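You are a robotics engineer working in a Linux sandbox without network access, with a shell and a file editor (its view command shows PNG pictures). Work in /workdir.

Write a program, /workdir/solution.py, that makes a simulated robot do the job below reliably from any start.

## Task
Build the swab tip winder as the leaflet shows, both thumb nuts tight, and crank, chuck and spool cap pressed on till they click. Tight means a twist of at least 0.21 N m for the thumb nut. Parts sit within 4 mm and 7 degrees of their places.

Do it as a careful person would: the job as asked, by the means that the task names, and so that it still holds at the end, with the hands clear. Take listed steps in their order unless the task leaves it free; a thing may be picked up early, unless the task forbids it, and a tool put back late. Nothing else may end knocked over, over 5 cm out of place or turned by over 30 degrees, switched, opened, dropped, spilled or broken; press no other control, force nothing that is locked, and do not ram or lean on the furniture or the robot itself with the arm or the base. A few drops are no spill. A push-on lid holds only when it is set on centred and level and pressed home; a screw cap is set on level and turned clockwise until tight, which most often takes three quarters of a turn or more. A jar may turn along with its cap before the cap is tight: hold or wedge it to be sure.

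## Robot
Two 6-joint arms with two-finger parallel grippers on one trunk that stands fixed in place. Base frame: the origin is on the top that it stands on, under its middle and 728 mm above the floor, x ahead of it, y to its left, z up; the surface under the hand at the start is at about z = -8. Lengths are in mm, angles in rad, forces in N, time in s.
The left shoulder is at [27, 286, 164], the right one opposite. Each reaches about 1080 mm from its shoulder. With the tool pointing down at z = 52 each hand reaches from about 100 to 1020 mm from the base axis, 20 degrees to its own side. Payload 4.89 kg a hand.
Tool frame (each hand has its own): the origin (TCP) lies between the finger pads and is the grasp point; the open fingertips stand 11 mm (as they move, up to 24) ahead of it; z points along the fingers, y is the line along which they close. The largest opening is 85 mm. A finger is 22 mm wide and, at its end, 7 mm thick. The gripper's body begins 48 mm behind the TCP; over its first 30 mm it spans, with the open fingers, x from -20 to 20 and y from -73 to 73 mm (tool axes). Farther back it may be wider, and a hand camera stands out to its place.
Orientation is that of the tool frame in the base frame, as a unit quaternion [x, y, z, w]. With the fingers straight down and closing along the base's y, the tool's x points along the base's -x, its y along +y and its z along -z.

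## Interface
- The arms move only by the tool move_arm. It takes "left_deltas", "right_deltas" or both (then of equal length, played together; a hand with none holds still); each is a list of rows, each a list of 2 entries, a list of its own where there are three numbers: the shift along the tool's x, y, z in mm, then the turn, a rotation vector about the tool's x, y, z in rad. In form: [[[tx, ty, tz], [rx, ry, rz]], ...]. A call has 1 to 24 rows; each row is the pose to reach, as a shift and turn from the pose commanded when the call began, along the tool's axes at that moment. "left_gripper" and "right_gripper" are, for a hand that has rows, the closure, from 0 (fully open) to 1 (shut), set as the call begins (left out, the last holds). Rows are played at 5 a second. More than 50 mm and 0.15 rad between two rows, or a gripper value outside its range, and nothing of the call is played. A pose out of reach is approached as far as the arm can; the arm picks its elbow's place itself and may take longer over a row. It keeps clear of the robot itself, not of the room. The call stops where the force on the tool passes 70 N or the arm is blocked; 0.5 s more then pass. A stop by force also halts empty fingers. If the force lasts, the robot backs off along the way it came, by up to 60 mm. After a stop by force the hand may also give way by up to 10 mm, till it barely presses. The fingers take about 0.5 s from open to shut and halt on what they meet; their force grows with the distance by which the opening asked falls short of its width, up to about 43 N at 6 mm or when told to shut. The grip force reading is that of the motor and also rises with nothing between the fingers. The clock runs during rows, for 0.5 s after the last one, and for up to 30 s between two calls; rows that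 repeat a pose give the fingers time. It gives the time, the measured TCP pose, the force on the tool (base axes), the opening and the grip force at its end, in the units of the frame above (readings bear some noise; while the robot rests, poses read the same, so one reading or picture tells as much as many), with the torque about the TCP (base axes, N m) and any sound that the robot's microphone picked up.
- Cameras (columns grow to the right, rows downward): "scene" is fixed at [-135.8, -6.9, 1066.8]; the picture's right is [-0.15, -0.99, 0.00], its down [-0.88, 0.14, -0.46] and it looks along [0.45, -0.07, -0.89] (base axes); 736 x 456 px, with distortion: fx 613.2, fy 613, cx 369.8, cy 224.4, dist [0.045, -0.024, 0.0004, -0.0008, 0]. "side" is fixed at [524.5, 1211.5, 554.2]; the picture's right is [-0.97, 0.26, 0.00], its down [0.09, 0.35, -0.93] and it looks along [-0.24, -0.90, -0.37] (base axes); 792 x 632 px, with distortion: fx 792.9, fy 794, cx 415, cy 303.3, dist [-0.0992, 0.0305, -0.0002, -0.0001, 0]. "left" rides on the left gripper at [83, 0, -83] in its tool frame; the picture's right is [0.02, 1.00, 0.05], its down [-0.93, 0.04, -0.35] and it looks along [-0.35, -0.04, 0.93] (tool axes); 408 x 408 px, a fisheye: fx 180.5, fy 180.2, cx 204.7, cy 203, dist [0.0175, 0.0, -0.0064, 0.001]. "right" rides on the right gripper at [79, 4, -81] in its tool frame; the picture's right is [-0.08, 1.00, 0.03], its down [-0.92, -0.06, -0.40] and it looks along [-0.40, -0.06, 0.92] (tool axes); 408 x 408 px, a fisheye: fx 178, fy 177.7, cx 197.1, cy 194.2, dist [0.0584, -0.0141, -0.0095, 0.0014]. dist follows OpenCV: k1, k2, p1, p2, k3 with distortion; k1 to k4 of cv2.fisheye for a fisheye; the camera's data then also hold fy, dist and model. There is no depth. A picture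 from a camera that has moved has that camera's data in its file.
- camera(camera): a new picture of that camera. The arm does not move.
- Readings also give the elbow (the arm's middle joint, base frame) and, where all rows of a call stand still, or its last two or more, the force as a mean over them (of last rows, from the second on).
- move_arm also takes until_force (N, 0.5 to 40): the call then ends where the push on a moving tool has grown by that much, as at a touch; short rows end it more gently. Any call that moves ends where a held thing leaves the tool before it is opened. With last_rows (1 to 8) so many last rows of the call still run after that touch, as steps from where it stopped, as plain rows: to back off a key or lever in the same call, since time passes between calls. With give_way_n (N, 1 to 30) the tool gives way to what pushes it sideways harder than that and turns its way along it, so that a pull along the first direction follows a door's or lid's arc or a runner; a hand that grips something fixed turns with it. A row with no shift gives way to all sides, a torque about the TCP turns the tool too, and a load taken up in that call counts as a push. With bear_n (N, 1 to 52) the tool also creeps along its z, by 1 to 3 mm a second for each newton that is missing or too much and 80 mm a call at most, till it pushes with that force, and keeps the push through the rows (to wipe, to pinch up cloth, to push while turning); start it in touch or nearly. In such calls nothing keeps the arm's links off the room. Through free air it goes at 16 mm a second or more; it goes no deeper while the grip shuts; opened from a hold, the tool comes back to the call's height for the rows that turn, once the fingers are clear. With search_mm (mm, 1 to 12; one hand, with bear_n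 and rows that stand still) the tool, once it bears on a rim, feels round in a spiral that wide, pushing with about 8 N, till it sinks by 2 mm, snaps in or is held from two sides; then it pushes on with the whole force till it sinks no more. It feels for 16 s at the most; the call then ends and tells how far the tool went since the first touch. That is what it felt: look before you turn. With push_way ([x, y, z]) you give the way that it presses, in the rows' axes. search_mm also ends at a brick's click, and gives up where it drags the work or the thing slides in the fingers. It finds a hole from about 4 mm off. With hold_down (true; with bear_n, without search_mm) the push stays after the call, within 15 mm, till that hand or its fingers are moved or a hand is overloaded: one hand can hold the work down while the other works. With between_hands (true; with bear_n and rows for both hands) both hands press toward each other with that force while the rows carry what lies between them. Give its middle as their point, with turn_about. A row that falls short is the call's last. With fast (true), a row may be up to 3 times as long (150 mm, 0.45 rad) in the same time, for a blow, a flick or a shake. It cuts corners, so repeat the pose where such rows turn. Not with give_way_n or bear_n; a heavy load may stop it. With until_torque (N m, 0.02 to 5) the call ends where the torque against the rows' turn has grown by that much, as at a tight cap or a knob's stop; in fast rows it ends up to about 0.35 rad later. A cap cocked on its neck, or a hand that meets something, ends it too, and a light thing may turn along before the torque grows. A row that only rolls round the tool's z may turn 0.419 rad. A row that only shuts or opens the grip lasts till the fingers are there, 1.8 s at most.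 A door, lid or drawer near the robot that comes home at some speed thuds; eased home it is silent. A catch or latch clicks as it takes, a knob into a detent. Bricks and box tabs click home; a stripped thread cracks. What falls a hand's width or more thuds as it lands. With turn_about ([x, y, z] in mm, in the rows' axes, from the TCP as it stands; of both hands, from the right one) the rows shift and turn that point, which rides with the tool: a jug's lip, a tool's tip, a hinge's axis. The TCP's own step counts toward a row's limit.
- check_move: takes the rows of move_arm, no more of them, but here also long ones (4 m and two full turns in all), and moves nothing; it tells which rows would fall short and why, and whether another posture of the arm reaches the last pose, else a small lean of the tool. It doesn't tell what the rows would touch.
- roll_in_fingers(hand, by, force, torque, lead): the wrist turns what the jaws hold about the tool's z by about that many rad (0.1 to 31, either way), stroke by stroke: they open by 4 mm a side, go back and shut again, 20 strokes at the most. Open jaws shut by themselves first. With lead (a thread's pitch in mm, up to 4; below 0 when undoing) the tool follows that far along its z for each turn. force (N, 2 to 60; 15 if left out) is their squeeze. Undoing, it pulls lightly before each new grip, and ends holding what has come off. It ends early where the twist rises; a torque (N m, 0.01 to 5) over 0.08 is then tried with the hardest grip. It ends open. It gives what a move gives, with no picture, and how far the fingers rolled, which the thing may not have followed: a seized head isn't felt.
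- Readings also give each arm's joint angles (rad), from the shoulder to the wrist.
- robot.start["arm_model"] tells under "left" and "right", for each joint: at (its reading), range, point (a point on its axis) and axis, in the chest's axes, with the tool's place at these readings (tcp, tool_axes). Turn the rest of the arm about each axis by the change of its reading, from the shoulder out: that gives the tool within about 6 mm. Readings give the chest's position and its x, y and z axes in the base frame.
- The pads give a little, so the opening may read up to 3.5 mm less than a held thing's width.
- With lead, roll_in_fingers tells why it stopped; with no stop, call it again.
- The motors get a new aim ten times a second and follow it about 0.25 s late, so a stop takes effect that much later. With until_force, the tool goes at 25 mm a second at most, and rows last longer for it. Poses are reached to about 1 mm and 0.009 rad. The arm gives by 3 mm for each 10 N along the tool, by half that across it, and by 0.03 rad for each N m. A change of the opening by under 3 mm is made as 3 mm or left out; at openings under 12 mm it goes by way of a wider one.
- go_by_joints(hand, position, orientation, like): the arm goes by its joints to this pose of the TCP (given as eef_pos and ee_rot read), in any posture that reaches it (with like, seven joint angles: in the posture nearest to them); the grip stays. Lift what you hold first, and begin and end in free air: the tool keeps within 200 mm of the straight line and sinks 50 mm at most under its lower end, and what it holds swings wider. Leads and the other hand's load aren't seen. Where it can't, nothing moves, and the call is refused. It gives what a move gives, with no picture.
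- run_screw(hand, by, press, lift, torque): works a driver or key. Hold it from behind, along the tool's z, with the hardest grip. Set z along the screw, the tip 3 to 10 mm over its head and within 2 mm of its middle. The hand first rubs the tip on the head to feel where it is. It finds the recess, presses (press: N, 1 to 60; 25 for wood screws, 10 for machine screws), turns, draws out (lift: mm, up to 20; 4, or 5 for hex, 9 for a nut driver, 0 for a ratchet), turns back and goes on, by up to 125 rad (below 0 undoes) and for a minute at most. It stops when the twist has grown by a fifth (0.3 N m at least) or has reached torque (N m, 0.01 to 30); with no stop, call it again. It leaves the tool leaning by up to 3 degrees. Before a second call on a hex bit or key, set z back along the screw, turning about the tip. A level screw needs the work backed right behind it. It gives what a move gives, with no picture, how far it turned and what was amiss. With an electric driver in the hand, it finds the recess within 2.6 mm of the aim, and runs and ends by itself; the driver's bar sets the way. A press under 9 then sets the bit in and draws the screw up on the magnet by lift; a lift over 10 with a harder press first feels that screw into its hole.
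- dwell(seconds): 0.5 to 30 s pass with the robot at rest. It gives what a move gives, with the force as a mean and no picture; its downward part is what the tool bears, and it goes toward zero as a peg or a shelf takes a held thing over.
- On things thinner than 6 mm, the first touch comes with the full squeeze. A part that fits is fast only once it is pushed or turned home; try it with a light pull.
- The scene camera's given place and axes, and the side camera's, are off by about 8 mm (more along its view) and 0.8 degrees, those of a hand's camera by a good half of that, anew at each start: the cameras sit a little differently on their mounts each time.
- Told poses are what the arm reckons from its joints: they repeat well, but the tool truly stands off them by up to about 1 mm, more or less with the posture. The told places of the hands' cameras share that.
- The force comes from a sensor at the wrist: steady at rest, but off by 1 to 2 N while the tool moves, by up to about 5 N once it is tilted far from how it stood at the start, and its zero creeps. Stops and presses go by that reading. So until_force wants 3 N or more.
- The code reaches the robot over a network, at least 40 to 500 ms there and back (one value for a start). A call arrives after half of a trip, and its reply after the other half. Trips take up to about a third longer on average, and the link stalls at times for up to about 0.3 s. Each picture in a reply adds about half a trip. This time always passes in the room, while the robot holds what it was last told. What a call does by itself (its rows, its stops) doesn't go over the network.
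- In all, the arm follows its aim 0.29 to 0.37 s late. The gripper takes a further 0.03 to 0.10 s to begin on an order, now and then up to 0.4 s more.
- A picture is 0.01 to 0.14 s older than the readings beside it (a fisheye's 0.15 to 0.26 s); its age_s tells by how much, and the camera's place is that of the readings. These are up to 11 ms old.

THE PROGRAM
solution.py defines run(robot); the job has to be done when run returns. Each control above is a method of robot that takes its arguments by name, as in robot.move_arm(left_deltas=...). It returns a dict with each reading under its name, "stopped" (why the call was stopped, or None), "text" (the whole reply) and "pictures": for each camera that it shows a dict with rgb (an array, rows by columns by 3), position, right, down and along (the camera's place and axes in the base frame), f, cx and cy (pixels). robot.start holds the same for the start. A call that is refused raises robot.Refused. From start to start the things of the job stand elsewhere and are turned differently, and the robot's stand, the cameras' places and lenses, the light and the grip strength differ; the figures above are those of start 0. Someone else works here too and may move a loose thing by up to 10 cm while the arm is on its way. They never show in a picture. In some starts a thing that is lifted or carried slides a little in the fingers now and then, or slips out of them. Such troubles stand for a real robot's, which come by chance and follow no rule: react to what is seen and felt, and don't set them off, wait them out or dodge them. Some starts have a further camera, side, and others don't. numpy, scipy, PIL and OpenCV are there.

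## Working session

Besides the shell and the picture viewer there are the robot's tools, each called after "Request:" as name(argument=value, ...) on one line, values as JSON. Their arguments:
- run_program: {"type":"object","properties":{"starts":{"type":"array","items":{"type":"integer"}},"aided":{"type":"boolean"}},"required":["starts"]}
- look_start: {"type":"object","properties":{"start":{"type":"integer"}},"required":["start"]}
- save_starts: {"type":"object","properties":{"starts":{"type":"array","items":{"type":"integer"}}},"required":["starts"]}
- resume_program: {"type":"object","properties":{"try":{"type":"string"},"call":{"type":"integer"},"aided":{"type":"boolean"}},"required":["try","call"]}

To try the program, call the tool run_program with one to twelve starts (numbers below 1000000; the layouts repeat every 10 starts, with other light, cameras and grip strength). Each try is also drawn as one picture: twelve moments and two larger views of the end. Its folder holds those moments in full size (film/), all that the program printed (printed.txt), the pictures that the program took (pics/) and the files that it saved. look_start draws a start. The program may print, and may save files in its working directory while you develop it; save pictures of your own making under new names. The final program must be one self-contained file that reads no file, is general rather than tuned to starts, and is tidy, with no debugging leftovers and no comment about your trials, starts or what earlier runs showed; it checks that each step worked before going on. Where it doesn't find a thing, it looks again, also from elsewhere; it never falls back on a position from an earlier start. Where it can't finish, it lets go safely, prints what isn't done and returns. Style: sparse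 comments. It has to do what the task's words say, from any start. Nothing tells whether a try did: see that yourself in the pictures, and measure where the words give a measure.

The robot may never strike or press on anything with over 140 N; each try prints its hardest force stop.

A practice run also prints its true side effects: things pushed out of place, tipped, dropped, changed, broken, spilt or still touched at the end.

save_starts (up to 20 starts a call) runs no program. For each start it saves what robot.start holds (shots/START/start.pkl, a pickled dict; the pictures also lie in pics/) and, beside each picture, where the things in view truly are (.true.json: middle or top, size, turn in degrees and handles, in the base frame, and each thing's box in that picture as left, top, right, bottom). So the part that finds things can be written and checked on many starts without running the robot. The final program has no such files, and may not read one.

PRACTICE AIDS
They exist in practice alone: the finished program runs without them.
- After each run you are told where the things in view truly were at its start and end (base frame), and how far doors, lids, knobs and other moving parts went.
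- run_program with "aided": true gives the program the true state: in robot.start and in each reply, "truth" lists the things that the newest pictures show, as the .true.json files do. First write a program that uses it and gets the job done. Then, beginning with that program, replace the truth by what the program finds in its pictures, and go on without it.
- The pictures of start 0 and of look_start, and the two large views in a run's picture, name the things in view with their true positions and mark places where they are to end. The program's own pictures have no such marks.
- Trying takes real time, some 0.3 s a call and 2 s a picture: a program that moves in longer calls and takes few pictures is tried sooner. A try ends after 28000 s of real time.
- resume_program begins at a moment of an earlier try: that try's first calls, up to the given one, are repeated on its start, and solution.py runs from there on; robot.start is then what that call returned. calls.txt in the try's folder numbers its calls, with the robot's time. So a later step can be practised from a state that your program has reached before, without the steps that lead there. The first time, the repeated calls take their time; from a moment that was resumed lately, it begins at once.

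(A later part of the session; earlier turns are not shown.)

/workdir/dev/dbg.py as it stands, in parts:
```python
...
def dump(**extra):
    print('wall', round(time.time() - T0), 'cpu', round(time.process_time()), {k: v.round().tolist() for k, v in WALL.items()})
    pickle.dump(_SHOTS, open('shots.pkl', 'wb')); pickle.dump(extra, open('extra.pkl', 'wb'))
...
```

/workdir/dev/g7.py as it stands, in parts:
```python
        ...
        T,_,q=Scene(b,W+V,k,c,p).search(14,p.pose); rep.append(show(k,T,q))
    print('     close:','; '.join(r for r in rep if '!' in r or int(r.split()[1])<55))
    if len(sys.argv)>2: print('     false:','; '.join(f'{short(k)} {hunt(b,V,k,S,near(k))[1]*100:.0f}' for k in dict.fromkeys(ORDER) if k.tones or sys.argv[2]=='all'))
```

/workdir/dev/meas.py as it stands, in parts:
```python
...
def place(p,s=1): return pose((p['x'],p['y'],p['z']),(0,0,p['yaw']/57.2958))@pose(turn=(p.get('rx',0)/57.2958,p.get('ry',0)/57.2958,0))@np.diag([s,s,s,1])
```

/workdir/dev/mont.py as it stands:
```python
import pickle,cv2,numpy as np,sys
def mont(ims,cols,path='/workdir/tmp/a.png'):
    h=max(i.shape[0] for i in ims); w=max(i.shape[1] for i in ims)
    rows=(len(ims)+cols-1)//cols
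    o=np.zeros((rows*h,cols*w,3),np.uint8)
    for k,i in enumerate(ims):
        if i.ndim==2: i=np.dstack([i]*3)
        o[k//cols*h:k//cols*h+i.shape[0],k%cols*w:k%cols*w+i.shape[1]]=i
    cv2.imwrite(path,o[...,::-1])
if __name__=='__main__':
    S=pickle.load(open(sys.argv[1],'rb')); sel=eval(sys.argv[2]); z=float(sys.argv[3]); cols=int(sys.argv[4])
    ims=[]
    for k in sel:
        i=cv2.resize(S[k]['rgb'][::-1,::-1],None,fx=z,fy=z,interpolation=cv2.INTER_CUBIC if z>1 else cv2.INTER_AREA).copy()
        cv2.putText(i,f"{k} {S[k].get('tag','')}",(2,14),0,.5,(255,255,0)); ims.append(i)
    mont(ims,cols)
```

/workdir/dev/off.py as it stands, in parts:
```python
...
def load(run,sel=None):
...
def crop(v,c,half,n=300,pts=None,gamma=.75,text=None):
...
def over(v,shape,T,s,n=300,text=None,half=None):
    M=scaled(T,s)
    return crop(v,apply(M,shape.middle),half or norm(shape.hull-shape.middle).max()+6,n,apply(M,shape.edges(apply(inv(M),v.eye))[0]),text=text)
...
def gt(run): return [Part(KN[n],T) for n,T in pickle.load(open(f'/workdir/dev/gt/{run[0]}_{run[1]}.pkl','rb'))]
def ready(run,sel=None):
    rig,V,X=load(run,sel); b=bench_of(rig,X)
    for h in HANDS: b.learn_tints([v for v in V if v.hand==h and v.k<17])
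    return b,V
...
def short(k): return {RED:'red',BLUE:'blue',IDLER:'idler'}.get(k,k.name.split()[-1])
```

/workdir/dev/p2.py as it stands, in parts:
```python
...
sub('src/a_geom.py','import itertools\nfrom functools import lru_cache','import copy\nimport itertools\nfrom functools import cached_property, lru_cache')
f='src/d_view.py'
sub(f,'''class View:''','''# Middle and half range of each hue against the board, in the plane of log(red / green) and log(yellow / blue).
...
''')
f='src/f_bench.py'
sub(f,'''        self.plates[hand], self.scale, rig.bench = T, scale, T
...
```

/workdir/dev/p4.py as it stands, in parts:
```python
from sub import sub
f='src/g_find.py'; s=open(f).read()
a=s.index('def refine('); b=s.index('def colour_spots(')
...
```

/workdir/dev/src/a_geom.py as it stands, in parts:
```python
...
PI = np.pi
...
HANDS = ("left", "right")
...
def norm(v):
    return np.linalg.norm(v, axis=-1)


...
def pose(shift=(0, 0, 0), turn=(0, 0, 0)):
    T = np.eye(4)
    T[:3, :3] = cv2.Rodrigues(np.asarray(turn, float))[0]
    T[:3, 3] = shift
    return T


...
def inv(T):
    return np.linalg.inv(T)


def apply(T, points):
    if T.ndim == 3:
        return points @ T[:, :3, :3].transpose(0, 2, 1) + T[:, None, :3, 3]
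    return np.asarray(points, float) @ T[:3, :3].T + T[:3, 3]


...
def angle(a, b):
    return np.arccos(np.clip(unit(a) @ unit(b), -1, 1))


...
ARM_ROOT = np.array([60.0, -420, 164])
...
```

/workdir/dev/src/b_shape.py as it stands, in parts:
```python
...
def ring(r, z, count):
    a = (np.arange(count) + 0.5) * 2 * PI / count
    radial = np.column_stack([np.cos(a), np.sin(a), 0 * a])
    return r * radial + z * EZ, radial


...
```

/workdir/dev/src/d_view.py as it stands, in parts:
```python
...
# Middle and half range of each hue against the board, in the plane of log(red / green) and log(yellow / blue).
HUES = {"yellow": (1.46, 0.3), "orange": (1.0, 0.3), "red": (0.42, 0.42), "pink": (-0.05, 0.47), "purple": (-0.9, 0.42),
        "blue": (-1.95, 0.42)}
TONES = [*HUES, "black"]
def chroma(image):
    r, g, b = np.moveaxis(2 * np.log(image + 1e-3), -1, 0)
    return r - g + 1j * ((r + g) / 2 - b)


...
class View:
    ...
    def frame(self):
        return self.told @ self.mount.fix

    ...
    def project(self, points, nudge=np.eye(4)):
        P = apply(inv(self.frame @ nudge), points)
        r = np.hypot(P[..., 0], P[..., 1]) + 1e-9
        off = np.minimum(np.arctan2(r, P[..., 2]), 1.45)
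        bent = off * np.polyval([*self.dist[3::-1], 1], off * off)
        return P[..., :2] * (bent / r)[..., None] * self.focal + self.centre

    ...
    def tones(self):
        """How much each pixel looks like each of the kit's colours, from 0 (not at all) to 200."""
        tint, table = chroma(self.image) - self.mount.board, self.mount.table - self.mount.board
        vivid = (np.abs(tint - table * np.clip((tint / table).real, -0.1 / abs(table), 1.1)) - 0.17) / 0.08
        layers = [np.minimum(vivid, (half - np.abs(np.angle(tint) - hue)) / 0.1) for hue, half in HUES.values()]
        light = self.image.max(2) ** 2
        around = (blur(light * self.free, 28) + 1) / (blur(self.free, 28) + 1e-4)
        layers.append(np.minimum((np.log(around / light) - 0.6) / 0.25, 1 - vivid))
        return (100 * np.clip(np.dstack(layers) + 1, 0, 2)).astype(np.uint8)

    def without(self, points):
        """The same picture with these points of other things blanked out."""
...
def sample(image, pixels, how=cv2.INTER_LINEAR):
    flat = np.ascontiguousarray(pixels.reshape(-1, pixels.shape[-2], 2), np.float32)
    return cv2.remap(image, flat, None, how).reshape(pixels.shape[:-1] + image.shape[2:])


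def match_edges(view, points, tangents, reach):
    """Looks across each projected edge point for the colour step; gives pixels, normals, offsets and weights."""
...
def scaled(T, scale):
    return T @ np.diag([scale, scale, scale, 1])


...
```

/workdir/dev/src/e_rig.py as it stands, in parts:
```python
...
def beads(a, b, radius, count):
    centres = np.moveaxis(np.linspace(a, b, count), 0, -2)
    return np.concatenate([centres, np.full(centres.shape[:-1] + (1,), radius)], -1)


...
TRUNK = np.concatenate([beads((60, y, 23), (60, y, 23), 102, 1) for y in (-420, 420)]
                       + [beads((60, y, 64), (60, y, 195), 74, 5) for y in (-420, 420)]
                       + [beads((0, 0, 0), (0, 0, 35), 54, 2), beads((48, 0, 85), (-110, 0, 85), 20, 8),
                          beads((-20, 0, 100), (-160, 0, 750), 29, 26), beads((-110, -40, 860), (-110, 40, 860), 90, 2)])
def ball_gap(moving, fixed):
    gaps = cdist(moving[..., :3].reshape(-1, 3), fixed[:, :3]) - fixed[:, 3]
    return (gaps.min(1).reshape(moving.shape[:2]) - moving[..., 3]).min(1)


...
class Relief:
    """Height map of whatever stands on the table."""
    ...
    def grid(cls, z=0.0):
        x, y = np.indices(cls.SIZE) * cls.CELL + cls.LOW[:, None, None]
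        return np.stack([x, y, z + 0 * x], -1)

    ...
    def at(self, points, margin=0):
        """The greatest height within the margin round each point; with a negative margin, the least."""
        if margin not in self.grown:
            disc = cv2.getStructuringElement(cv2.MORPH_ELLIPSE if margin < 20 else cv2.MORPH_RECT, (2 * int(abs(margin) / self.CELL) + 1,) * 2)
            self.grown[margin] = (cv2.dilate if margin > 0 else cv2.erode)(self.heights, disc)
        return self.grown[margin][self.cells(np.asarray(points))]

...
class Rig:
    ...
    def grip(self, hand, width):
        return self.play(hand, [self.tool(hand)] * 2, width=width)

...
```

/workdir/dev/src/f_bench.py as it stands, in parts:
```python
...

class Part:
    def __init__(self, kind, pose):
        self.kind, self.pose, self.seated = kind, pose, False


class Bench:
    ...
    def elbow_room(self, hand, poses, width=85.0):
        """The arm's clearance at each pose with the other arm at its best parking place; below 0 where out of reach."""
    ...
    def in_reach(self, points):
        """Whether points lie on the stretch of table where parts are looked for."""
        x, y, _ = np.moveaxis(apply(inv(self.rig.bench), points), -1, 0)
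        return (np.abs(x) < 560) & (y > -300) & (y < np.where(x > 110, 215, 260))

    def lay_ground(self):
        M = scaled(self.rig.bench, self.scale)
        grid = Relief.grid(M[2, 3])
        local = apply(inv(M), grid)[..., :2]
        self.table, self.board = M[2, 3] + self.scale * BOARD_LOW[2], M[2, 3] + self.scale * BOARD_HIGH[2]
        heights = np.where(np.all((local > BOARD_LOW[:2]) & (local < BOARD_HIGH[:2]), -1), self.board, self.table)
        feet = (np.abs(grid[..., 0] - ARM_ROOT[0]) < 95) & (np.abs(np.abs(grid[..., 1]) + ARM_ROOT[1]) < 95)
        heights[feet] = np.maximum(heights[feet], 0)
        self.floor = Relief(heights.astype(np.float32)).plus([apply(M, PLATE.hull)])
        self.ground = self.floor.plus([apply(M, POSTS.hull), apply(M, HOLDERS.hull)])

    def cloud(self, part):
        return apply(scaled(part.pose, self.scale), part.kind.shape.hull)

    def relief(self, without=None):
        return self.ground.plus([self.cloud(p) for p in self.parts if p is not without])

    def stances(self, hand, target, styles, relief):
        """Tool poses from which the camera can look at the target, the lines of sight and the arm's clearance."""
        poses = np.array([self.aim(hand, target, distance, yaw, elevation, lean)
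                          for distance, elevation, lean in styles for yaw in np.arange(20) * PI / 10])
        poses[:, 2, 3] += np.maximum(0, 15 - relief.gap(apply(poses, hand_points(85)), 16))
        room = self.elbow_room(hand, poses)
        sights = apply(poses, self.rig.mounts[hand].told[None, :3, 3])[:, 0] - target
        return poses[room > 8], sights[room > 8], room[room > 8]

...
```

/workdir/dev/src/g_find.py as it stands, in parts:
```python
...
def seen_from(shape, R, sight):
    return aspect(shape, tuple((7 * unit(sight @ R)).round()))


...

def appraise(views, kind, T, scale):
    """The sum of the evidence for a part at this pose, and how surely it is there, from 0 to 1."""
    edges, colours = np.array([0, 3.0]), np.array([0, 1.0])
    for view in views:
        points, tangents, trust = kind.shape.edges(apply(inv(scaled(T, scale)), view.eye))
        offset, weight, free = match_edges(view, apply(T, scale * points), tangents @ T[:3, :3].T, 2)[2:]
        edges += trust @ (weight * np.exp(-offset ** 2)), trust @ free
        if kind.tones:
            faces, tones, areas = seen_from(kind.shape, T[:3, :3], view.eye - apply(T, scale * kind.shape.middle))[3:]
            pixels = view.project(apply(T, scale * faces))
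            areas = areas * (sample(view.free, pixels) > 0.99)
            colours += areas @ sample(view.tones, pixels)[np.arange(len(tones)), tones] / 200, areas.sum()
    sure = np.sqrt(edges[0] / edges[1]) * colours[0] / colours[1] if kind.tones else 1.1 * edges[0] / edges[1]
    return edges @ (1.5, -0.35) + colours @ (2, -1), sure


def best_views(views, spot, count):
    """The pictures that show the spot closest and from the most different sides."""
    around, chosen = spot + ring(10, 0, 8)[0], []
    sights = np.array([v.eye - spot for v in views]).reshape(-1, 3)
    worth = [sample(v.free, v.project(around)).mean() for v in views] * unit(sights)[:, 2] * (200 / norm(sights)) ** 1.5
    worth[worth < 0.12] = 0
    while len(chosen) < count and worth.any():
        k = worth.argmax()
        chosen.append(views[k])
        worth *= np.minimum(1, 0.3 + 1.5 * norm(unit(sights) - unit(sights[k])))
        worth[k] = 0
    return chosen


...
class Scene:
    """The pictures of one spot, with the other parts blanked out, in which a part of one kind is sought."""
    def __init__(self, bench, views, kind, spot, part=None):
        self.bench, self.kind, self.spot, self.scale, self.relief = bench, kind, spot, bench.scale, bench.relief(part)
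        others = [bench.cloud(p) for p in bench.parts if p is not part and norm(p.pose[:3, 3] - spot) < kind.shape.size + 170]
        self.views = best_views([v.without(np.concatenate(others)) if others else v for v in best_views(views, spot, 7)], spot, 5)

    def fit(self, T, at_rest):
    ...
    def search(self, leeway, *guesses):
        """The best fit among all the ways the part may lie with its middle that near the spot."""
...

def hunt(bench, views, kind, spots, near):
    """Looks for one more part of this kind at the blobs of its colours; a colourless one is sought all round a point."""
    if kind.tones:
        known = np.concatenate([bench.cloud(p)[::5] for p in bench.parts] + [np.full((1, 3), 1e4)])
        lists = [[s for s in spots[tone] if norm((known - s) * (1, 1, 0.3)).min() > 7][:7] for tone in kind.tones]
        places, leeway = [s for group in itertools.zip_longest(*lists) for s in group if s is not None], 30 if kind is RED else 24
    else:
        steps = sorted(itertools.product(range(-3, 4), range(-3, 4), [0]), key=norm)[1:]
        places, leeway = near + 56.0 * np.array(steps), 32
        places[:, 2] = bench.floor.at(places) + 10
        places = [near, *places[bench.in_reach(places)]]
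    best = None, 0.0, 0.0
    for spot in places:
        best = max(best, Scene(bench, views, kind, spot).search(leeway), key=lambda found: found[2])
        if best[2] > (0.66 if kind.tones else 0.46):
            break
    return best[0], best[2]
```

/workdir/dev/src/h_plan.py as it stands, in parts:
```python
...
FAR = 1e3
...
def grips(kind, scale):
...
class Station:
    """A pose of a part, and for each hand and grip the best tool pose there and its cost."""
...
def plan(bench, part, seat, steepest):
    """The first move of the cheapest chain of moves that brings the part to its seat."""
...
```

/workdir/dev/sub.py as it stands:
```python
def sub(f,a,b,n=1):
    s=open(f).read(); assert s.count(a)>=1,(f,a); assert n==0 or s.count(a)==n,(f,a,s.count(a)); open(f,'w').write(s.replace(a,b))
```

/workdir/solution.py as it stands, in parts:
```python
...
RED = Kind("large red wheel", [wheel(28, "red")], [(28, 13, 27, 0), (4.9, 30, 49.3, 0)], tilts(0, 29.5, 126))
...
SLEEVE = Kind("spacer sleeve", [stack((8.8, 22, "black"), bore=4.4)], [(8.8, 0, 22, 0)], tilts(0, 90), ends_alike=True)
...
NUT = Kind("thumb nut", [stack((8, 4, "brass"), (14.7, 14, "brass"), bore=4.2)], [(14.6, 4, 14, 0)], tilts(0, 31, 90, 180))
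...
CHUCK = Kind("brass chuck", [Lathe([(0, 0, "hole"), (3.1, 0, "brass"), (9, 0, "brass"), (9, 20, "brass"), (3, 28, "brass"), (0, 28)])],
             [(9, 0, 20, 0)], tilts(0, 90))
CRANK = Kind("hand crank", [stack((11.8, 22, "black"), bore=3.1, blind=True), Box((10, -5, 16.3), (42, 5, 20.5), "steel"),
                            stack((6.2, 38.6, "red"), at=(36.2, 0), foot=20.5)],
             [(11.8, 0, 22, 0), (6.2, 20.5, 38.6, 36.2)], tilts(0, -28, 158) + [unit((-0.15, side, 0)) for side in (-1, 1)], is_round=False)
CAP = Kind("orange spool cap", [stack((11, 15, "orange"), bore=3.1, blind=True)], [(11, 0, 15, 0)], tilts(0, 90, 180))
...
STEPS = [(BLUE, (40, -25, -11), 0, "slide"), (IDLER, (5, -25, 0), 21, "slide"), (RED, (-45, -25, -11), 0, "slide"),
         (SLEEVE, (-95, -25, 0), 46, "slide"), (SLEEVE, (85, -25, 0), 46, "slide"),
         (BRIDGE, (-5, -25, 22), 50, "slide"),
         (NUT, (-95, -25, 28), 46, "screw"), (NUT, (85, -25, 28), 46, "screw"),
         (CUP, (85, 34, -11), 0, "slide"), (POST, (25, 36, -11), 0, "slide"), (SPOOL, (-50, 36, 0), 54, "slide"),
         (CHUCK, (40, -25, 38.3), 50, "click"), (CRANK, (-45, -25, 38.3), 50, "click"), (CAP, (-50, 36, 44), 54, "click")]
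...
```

View /workdir/tmp/a.png

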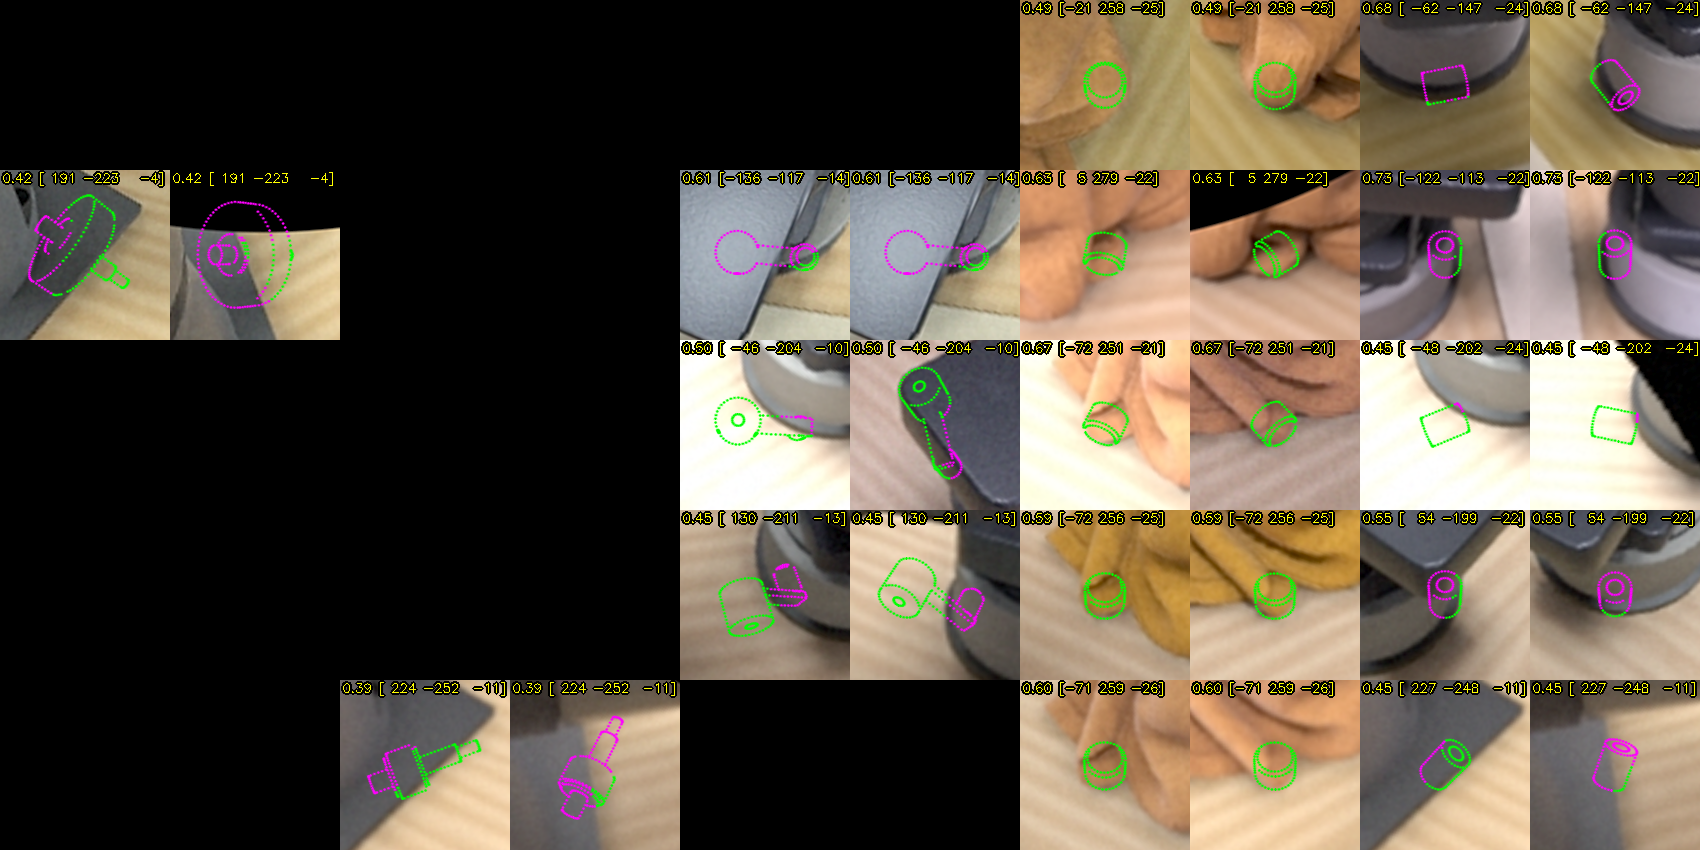

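```bash
cd /workdir/dev; cat > p5.py <<'E'
from sub import sub
f='src/g_find.py'; s=open(f).read()
a=s.index('def appraise('); b=s.index('def best_views(')
s=s[:a]+'''def appraise(views, kind, T, scale):
    """The sum of the evidence for a part at this pose, and how surely it is there, from 0 to 1."""
    middle, own = apply(T, scale * kind.shape.middle), [TONES.index(tone) for tone in kind.tones]
    edges, colours, spill, shown = np.array([0, 3.0]), np.zeros((len(TONES), 2)), np.array([0, 1.0]), 0.0
    for view in views:
        points, tangents, trust = kind.shape.edges(apply(inv(scaled(T, scale)), view.eye))
        offset, weight, free = match_edges(view, apply(T, scale * points), tangents @ T[:3, :3].T, 2)[2:]
        edges += trust @ (weight * np.exp(-offset ** 2)), trust @ free
        shown = max(shown, free.mean())
        if own:
            faces, tones, areas = seen_from(kind.shape, T[:3, :3], view.eye - middle)[3:]
            pixels = view.project(apply(T, scale * faces))
            areas = areas * (sample(view.free, pixels) > 0.99)
            np.add.at(colours, tones, np.column_stack([areas * sample(view.tones, pixels)[np.arange(len(tones)), tones] / 200, areas]))
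            pixels = view.project(apply(frame(middle, (0.3, 0.5, 0), view.eye - middle), ring(kind.shape.size + 3, 0, 24)[0]))
            spill += sample(view.tones, pixels)[:, own[0]] / 200 @ sample(view.free, pixels), sample(view.free, pixels).sum()
    sure = 1.1 * edges[0] / edges[1]
    if own:
        shares = colours[own, 0] / (colours[own, 1] + 0.1)
        sure = np.sqrt(sure) * np.average(shares, weights=np.sqrt(colours[own, 1] + 1e-6)) * max(0, 1 - 1.3 * spill[0] / spill[1])
    return edges @ (1.5, -0.35) + colours.sum(0) @ (2, -1), sure * min(1, shown / 0.6)


'''+s[b:]
s=s.replace("(0.66 if kind.tones else 0.46)","(0.6 if kind.tones else 0.46)")
open(f,'w').write(s)
sub('src/d_view.py','"orange": (1.0, 0.3)','"orange": (0.93, 0.37)')
sub('src/f_bench.py',"""        return (np.abs(x) < 560) & (y > -300) & (y < np.where(x > 110, 215, 260))""",
"""        robot = (norm(points[..., :2]) < 66) | on_feet(points)
        return (np.abs(x) < 560) & (y > -300) & (y < np.where(x > 110, 225, 260)) & ~robot""")
sub('src/f_bench.py',"""        feet = (np.abs(grid[..., 0] - ARM_ROOT[0]) < 95) & (np.abs(np.abs(grid[..., 1]) + ARM_ROOT[1]) < 95)
        heights[feet] = np.maximum(heights[feet], 0)
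""","""        heights = np.where(on_feet(grid), np.maximum(heights, 0), heights)
""")
sub('src/f_bench.py',"""class Part:""","""def on_feet(points):
    return (np.abs(points[..., 0] - ARM_ROOT[0]) < 95) & (np.abs(np.abs(points[..., 1]) + ARM_ROOT[1]) < 95)


class Part:""")
sub('src/f_bench.py',"""        return poses[room > 8], sights[room > 8], room[room > 8]""",
"""        fine = (room > 8) & (ball_gap(beads(target + 0.2 * sights, target + sights, 8, 8), TRUNK) > 0)
        return poses[fine], sights[fine], room[fine]""")
sub('g7.py',"if '!' in r or","if '!' in r or 'NONE' in r or")
E
python3 p5.py; export OMP_NUM_THREADS=1 OPENBLAS_NUM_THREADS=1; time (python3 g7.py 0 f & python3 g7.py 1 f; wait)
```

```text
(8, 1) 13s spool 77; cup 69; idler 82; red 63; blue 64; crank 64; cap 79; nut 79; nut 78; chuck 66; bar 66; post 55; sleeve 73; sleeve 63
     close: 
     false: spool 7; cup 4; idler 12; red 44; blue 39; crank 32; cap 14; nut 8; chuck 10; sleeve 22
(8, 8) 17s spool 75; cup 71; idler 78; red 71; blue 61; crank 70; cap 81; nut 73; nut 73 !1,9; chuck 55; bar 72; post 62; sleeve 64; sleeve 64
     close: 
     false: spool 0; cup 3; idler 1; red 30; blue 17; crank 27; cap 24; nut 0; chuck 0; sleeve 32
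(12, 0) 14s spool 84; cup 72; idler 84; red 72; blue 63; crank 67; cap 84; nut 83; nut 83; chuck 76; bar 73; post 64; sleeve 79; sleeve 80
     close: 
     false: spool 18; cup 18; idler 9; red 22; blue 19; crank 24; cap 27; nut 13; chuck 14; sleeve 33
(12, 4) 13s spool 78; cup 81; idler 83; red 73; blue 61; crank 77; cap 82; nut 60; nut 44; chuck 78; bar 77; post 61; sleeve 77; sleeve 78
     close: nut 48
     false: spool 2; cup 1; idler 4; red 33; blue 38; crank 24; cap 24; nut 9; chuck 8; sleeve 15
(12, 6) 19s spool 76; cup 60; idler 79; red 63; blue 54; crank 62; cap 75; nut 78; nut 75; chuck 68; bar 65; post 50; sleeve 68; sleeve 74
     close: 
     false: spool 5; cup 4; idler 6; red 50; blue 28; crank 34; cap 20; nut 9; chuck 13; sleeve 30
(12, 12) 15s spool 71; cup 59; idler 80; red 70; blue 60; crank 65; cap 77; nut 75; nut 79; chuck 60; bar 68 !3,0; post 54; sleeve 64; sleeve 57 !3,0
     close: 
     false: spool 5; cup 3; idler 19; red 23; blue 17; crank 13; cap 20; nut 21; chuck 24; sleeve 34
(12, 15) 12s spool 83; cup 76; idler 85; red 75; blue 62; crank 74; cap 88; nut 82; nut 66; chuck 76; bar 79; post 59; sleeve 78; sleeve 76
     close: 
     false: spool 0; cup 5; idler 2; red 33; blue 41; crank 33; cap 27; nut 0; chuck 1; sleeve 30
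(8, 7) 11s spool 82; cup 64; idler 76; red 76; blue 64; crank 76; cap 88; nut 73; nut 72; chuck 57; bar 77; post 65; sleeve 86; sleeve 78
     close: 
     false: spool 0; cup 7; idler 11; red 29; blue 25; crank 23; cap 13; nut 10; chuck 10; sleeve 40
(8, 9) 15s spool 74; cup 67; idler 80; red 71; blue 60; crank 69; cap 71; nut 73; nut 50; chuck 57; bar 62; post 54; sleeve 65; sleeve 54
     close: post 46
     false: spool 0; cup 0; idler 0; red 40; blue 31; crank 27; cap 15; nut 0; chuck 0; sleeve 34
(12, 3) 23s spool 83; cup 80; idler 80; red 76; blue 52; crank 80; cap 75; nut 56; nut 52 !97,90; chuck 33 !190,148; bar 71; post 62; sleeve 66; sleeve 66
     close: nut 51 !98,90; chuck 35 !194,54
     false: spool 1; cup 4; idler 2; red 44; blue 17; crank 34; cap 23; nut 1; chuck 1; sleeve 25
(12, 5) 18s spool 78; cup 73; idler 85; red 73; blue 60; crank 65; cap 70; nut 87; nut 75; chuck 81; bar 75; post 50; sleeve 67; sleeve 73
     close: post 54
     false: spool 7; cup 10; idler 14; red 43; blue 23; crank 23; cap 24; nut 14; chuck 12; sleeve 25
(12, 10) 14s spool 86; cup 59; idler 86; red 77; blue 61; crank 64; cap 84; nut 79; nut 79; chuck 73 !3,2; bar 84; post 63; sleeve 84; sleeve 83
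     close: 
     false: spool 8; cup 2; idler 21; red 42; blue 50; crank 32; cap 23; nut 24; chuck 30; sleeve 37
(12, 13) 16s spool 87; cup 57; idler 90; red 63; blue 60; crank 80; cap 90; nut 73; nut 57; chuck 78; bar 81; post 67; sleeve 70; sleeve 78
     close: cup 54
     false: spool 1; cup 0; idler 14; red 41; blue 32; crank 38; cap 33; nut 16; chuck 12; sleeve 41
(12, 16) 17s spool 87; cup 83; idler 83; red 71; blue 58; crank 81; cap 85; nut 81; nut 74; chuck 71; bar 71; post 60; sleeve 76; sleeve 67
     close: 
     false: spool 2; cup 4; idler 0; red 57; blue 28; crank 29; cap 22; nut 0; chuck 0; sleeve 22
real	5m47.326s
user	11m12.367s
sys	0m1.372s
```

```bash
cd /workdir/dev; cat > g9.py <<'E'
from off import *
ims=[]
for run in [(12,3),(12,4),(8,9),(12,13)]:
    b,V=ready(run); G=gt(run)
    grid=Relief.grid(b.ground.heights)[::3,::3].reshape(-1,3); P=grid[np.abs(grid[:,2]-b.board)<1]
    for h in HANDS:
        t=[]
        for v in V:
            if v.hand!=h: continue
            px=v.project(P[norm(P-v.eye)<300]); c=chroma(sample(v.image,px)[sample(v.free,px)>.99])
            if len(c)>100: t.append((np.median(c.real),np.median(c.imag)))
        print(run,h,np.round(b.rig.mounts[h].board,2),np.round(b.rig.mounts[h].table,2),np.min(t,0),np.max(t,0))
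    for p in G:
        if p.kind is NUT:
            c=apply(p.pose,b.scale*NUT.shape.middle)
            for v in Scene(b,V,NUT,c).views[:5]:
                t=np.median(chroma(sample(v.image,v.project(c+ring(9,6,16)[0])))-v.mount.board)
                ims.append(crop(v,c,24,140,gamma=1,text=f'{v.hand[0]} h{np.angle(t):.2f} s{abs(t):.2f}'))
mont(ims,10)
E
python3 g9.py
```

```text
(12, 3) left (0.03+0.16j) (0.15+0.43j) [0.   0.13] [0.04 0.16]
(12, 3) right (0.12+0.06j) (0.23+0.29j) [0.12 0.05] [0.14 0.08]Traceback (most recent call last):
  File "/workdir/dev/g9.py", line 10, in <module>
    px=v.project(P[norm(P-v.eye)<300]); c=chroma(sample(v.image,px)[sample(v.free,px)>.99])
                                                 ~~~~~~^^^^^^^^^^^^
  File "/workdir/dev/src/d_view.py", line 111, in sample
    flat = np.ascontiguousarray(pixels.reshape(-1, pixels.shape[-2], 2), np.float32)
                                ~~~~~~~~~~~~~~^^^^^^^^^^^^^^^^^^^^^^^^^
ValueError: cannot reshape array of size 0 into shape (0,2)
```

```bash
cd /workdir/dev; python3 - <<'E'
from sub import sub
sub('src/d_view.py','''    flat = np.ascontiguousarray(pixels.reshape(-1, pixels.shape[-2], 2), np.float32)
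    return cv2.remap(image, flat, None, how).reshape(pixels.shape[:-1] + image.shape[2:])''',
'''    count = pixels.size // 2
    rows = np.zeros((count // 64 + 1, 64, 2), np.float32)
    rows.reshape(-1, 2)[:count] = pixels.reshape(-1, 2)
    return cv2.remap(image, rows, None, how).reshape(len(rows) * 64, -1)[:count].reshape(pixels.shape[:-1] + image.shape[2:])''')
E
python3 g9.py
```

```text
(12, 3) left (0.03+0.16j) (0.15+0.43j) [0.   0.13] [0.04 0.16]
(12, 3) right (0.12+0.06j) (0.23+0.29j) [0.12 0.05] [0.14 0.08]
(12, 4) left (0.02+0.07j) (0.11+0.44j) [0.01 0.  ] [0.03 0.08]
(12, 4) right (-0.05+0.08j) (0.04+0.43j) [-0.06  0.06] [-0.05  0.09]
(8, 9) left (0.09+0.1j) (0.18+0.47j) [0.08 0.09] [0.11 0.12]
(8, 9) right (0.03+0.13j) (0.13+0.56j) [0.01 0.09] [0.04 0.15]
(12, 13) left (0.04+0.13j) (0.09+0.28j) [0.02 0.12] [0.06 0.15]
(12, 13) right (0.09+0.06j) (0.13+0.22j) [0.07 0.05] [0.1  0.08]
```

View /workdir/tmp/a.png

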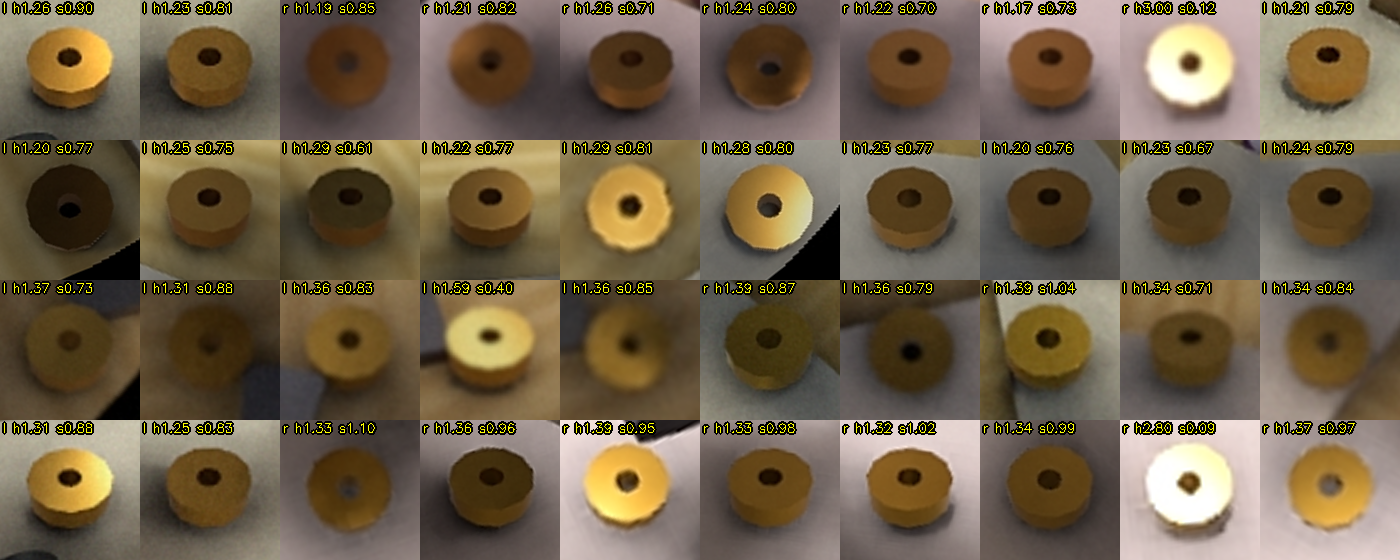

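```bash
cd /workdir/dev; cat > p6.py <<'E'
from sub import sub
f='src/d_view.py'
sub(f,'"yellow": (1.46, 0.3)','"yellow": (1.39, 0.38)')
sub(f,'''        layers.append(np.minimum((np.log(around / light) - 0.6) / 0.25, 1 - vivid))
''','''        glare = (self.rgb[..., 0] > 245) & (light > 1.4 * around)
        layers = [np.where(glare, np.maximum(layer, -0.2), layer) for layer in layers]
        layers.append(np.minimum((np.log(around / light) - 0.6) / 0.25, 1 - vivid))
''')
f='src/g_find.py'
sub(f,'''        others = [bench.cloud(p) for p in bench.parts if p is not part and norm(p.pose[:3, 3] - spot) < kind.shape.size + 170]
        self.views = best_views([v.without(np.concatenate(others)) if others else v for v in best_views(views, spot, 7)], spot, 5)
''','''        others = [p for p in bench.parts if p is not part and norm(p.pose[:3, 3] - spot) < kind.shape.size + 170]
        points, colours = bench.speckle(others)
        alike = np.isin(colours, kind.tones) | (not kind.tones)
        self.views = best_views([v.without(points[alike | (norm(points - v.eye) < norm(spot - v.eye))])
                                 for v in best_views(views, spot, 7)], spot, 5)
''')
s=open(f).read()
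s=s[:s.index('def hunt(')]+'''def hunt(bench, views, kind, spots, near, rivals):
    """Looks for one more part of this kind at the blobs of its colours; a colourless one is sought all round a point."""
    if kind.tones:
        points, colours = bench.speckle(bench.parts)
        lists = [[s for s in spots[tone] if norm((points[colours == tone] - s) * (1, 1, 0.3)).min(initial=99) > 7][:6] for tone in kind.tones]
        places, leeway = [s for group in itertools.zip_longest(*lists) for s in group if s is not None], 30 if kind is RED else 24
    else:
        steps = sorted(itertools.product(range(-3, 4), range(-3, 4), [0]), key=norm)[1:37]
        places, leeway = near + 56.0 * np.array(steps), 32
        places[:, 2] = bench.floor.at(places) + 10
        places = [near, *places[bench.in_reach(places)]]
    best = None, 0.0
    for spot in places:
        T, evidence, sure = Scene(bench, views, kind, spot).search(leeway)
        sure -= 0.1 * sum(k is kind and norm(spot - p) < 30 for k, p in bench.phantoms)
        if sure > max(best[1], 0.33) and (sure > 0.68 or all(Scene(bench, views, k, spot).search(leeway)[1] < evidence for k in rivals)):
            best = T, sure
        if best[1] > (0.57 if kind.tones else 0.45):
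            break
    return best
'''
open(f,'w').write(s)
sub('src/f_bench.py','''    def relief(self''','''    def middle(self, part):
        return apply(part.pose, self.scale * part.kind.shape.middle)

    def speckle(self, parts):
        """Points all over these parts, and their colours."""
        return (np.concatenate([np.zeros((0, 3))] + [apply(p.pose, self.scale * p.kind.shape.points) for p in parts]),
                np.concatenate([np.zeros(0, str)] + [p.kind.shape.colours for p in parts]))

    def relief(self''')
E
python3 p6.py
cat > t9.py <<'E'
from off import *
for run in [(8,1),(8,7),(8,8),(8,9),(12,0),(12,3),(12,4),(12,5),(12,6),(12,12)][int(sys.argv[1])::2]:
    b,A=ready(run); b.parts=gt(run); rep=[]; t0=time.time()
    for p in b.parts:
        if p.pose[2,2]<.99: p.pose=Scene(b,A[1:],p.kind,b.middle(p),p).search(14,p.pose)[0]
    pickle.dump([(p.kind.name,p.pose) for p in b.parts],open(f'gt/{run[0]}_{run[1]}.pkl','wb'))
    for kind,seat,meet,fit in STEPS:
        p=[p for p in b.parts if p.kind is kind and not p.seated][0]; S=b.rig.bench@pose(b.scale*np.array(seat),(0,0,PI*(kind is CRANK))); r=short(kind)
        for _ in range(4):
            try: m=plan(b,p,S,0.01 if fit!='slide' else 1.0)
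            except Failed as e: r+=' FAIL'; break
            r+=f" {m.hand[0]}{round(np.degrees(m.grip.slant))}/{b.elbow_room(m.hand,[m.pick],50)[0]:.0f}"
            p.pose=m.place@inv(m.grip.tool)
            if m.final: break
        p.pose=S; p.seated=True; rep.append(r)
    print(run,f'{time.time()-t0:.0f}s','; '.join(rep))
E
export OMP_NUM_THREADS=1 OPENBLAS_NUM_THREADS=1; time (python3 t9.py 0 & python3 t9.py 1; wait); python3 -c "
import pickle; s=pickle.load(open('/workdir/shots/0/start.pkl','rb')); m=s['arm_model']['right']; print([j['range'] for j in m['joints']] if 'joints' in m else m)"
```

```text
(8, 7) 47s blue r0/36; idler l0/47; red r0/38; sleeve r0/51; sleeve r0/38; bar r0/13; nut l0/33; nut r10/18 r0/47; cup l0/25; post r0/41; spool r0/6; chuck l90/38 l48/46 r0/47; crank r90/44 l41/41 r0/47; cap l0/34
(8, 9) 45s blue r0/38; idler r41/18; red r0/49; sleeve FAIL; sleeve r0/49; bar r0/38; nut l0/15; nut r0/47; cup l0/55; post r0/48; spool r10/20; chuck l90/36 r35/29 r0/47; crank r90/20 l41/40 r0/47; cap l0/12
(12, 3) 39s blue l0/33; idler r0/48; red r0/50; sleeve r28/29; sleeve r0/25; bar r0/34; nut l0/34; nut r0/38; cup l10/17; post l0/39; spool r0/7; chuck FAIL; crank l90/38 r35/12 r0/36; cap l10/12 r0/47
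(12, 5) 30s blue r0/8; idler r0/48; red l0/47; sleeve r0/42; sleeve r0/36; bar r0/45; nut l0/55; nut l0/34; cup l0/18; post r0/45; spool r0/27; chuck FAIL; crank FAIL; cap r0/23
(12, 12) 32s blue r0/38; idler l0/47; red l0/39; sleeve r0/29; sleeve r0/36; bar r0/47; nut l0/55; nut r0/43; cup l0/51; post r0/48; spool r0/30; chuck l105/9 r55/35 r0/47; crank r35/27 r0/39; cap l0/38
(8, 1) 48s blue r0/38; idler l0/47; red l75/13 r0/34; sleeve r0/51; sleeve r0/14; bar r0/38; nut l0/15; nut l0/54; cup l0/38; post l0/51; spool r0/29; chuck FAIL; crank l90/51 r35/15 l0/38; cap r0/41
(8, 8) 48s blue r0/38; idler l0/47; red l0/10; sleeve r28/28; sleeve r0/6; bar r0/40; nut l41/4 l0/48; nut r10/9 r0/48; cup l0/32; post r0/36; spool r0/21; chuck l90/41 r55/29 r0/48; crank r90/36 r35/9 r0/32; cap l0/55
(12, 0) 34s blue r0/9; idler l0/48; red l0/47; sleeve l0/19; sleeve r0/24; bar r0/57; nut l0/50; nut l0/18; cup l0/38; post l0/52; spool r0/47; chuck l90/35 l41/32 l0/47; crank l35/45 l0/47; cap l0/49
(12, 4) 32s blue r0/32; idler l0/47; red r0/52; sleeve l0/35; sleeve l0/18; bar l0/42; nut l0/38; nut l0/32; cup l0/49; post l0/52; spool l0/42; chuck l41/38 l0/47; crank FAIL; cap r0/24
(12, 6) 46s blue r0/38; idler l0/47; red r75/16 r0/28; sleeve r0/50; sleeve r0/37; bar r0/52; nut l0/53; nut l0/51; cup l0/34; post r0/42; spool r0/47; chuck l55/19 r0/47; crank r105/33 r35/8 r0/32; cap l0/7
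{'at': [0.07627, -0.08517, 0.0, 1.78093, 1.69384, 1.57097, 0.07557], 'range': [[-2.96706, 2.96706], [-1.65806, 1.95477], [0.0, 0.0], [0.03491, 2.86234], [-1.15192, 4.76475], [-2.96706, 2.96706], [-3.05433, 3.05433]], 'point': [[60.0, -420.0, 0.0], [49.5, -282.4, 0.0], [49.5, -282.4, 0.0], [23.5, -415.8, 423.5], [411.3, -386.2, 374.6], [401.6, -259.5, 374.6], [501.1, -252.0, 274.4]], 'axis': [[0.0, 0.0, 1.0], [-0.0761, 0.9971, 0.0], [0.0, 0.0, 0.0], [-0.0761, 0.9971, 0.0], [0.0761, -0.9971, 0.0], [-0.9971, -0.0761, 0.0019], [-0.0019, -0.0004, -1.0]], 'slides': [False, False, False, False, False, False, False], 'tcp': [500.8, -252.0, 132.4], 'tool_axes': [[-1.0, -0.0006, 0.0019], [-0.0006, 1.0, -0.0004], [-0.0019, -0.0004, -1.0]]}
real	3m31.268s
user	6m38.729s
sys	0m3.111s
```

```bash
cd /workdir/dev; cat > t12.py <<'E'
from off import *
ims=[]
for run,kind in [((8,9),SLEEVE),((12,3),CHUCK),((12,5),CHUCK),((12,5),CRANK),((8,1),CHUCK),((12,4),CRANK)]:
    b,A=ready(run); G=gt(run); p=min((p for p in G if p.kind is kind),key=lambda p:abs(p.pose[2,2])); b.parts=[q for q in G if kind is SLEEVE or q.kind in (kind,CRANK,CAP)]
    S=Station(b,kind,p.pose,b.relief(p)); E=grips(kind,b.scale)
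    print(run,short(kind),b.middle(p),'axis',p.pose[:3,2],[sorted({(round(E[g].width),round(np.degrees(E[g].slant))) for g in np.flatnonzero(S.costs[h]<FAR)}) for h in (0,1)])
    ims+=[over(v,kind.shape,p.pose,b.scale,260,half=70) for v in best_views(A,b.middle(p),2)]
mont(ims,6)
E
python3 t12.py
```

```text
(8, 9) sleeve [164.61 345.39   1.05] axis [ 0.12 -0.99  0.  ] [[], []]
(12, 3) chuck [ 175.18 -371.56   12.63] axis [-0.81  0.58 -0.  ] [[], []]
(12, 5) chuck [ 271.56 -282.25    9.  ] axis [-0.97 -0.26  0.  ] [[(17, 55), (17, 62), (17, 75), (17, 90), (17, 105), (17, 118), (17, 125), (17, 132)], [(17, 90), (17, 105), (17, 118), (17, 125), (17, 132)]]
(12, 5) crank [ 196.57 -433.99   -1.88] axis [-0.57 -0.82 -0.  ] [[], []]
(8, 1) chuck [ 200.92 -301.29   12.52] axis [-0.88 -0.48  0.  ] [[(17, 75), (17, 90), (17, 105), (17, 118), (17, 125), (17, 132), (17, 145)], [(17, 105), (17, 118), (17, 125), (17, 132), (17, 145)]]
(12, 4) crank [ 241.49 -210.42   13.65] axis [-0.7   0.72 -0.04] [[], []]
```

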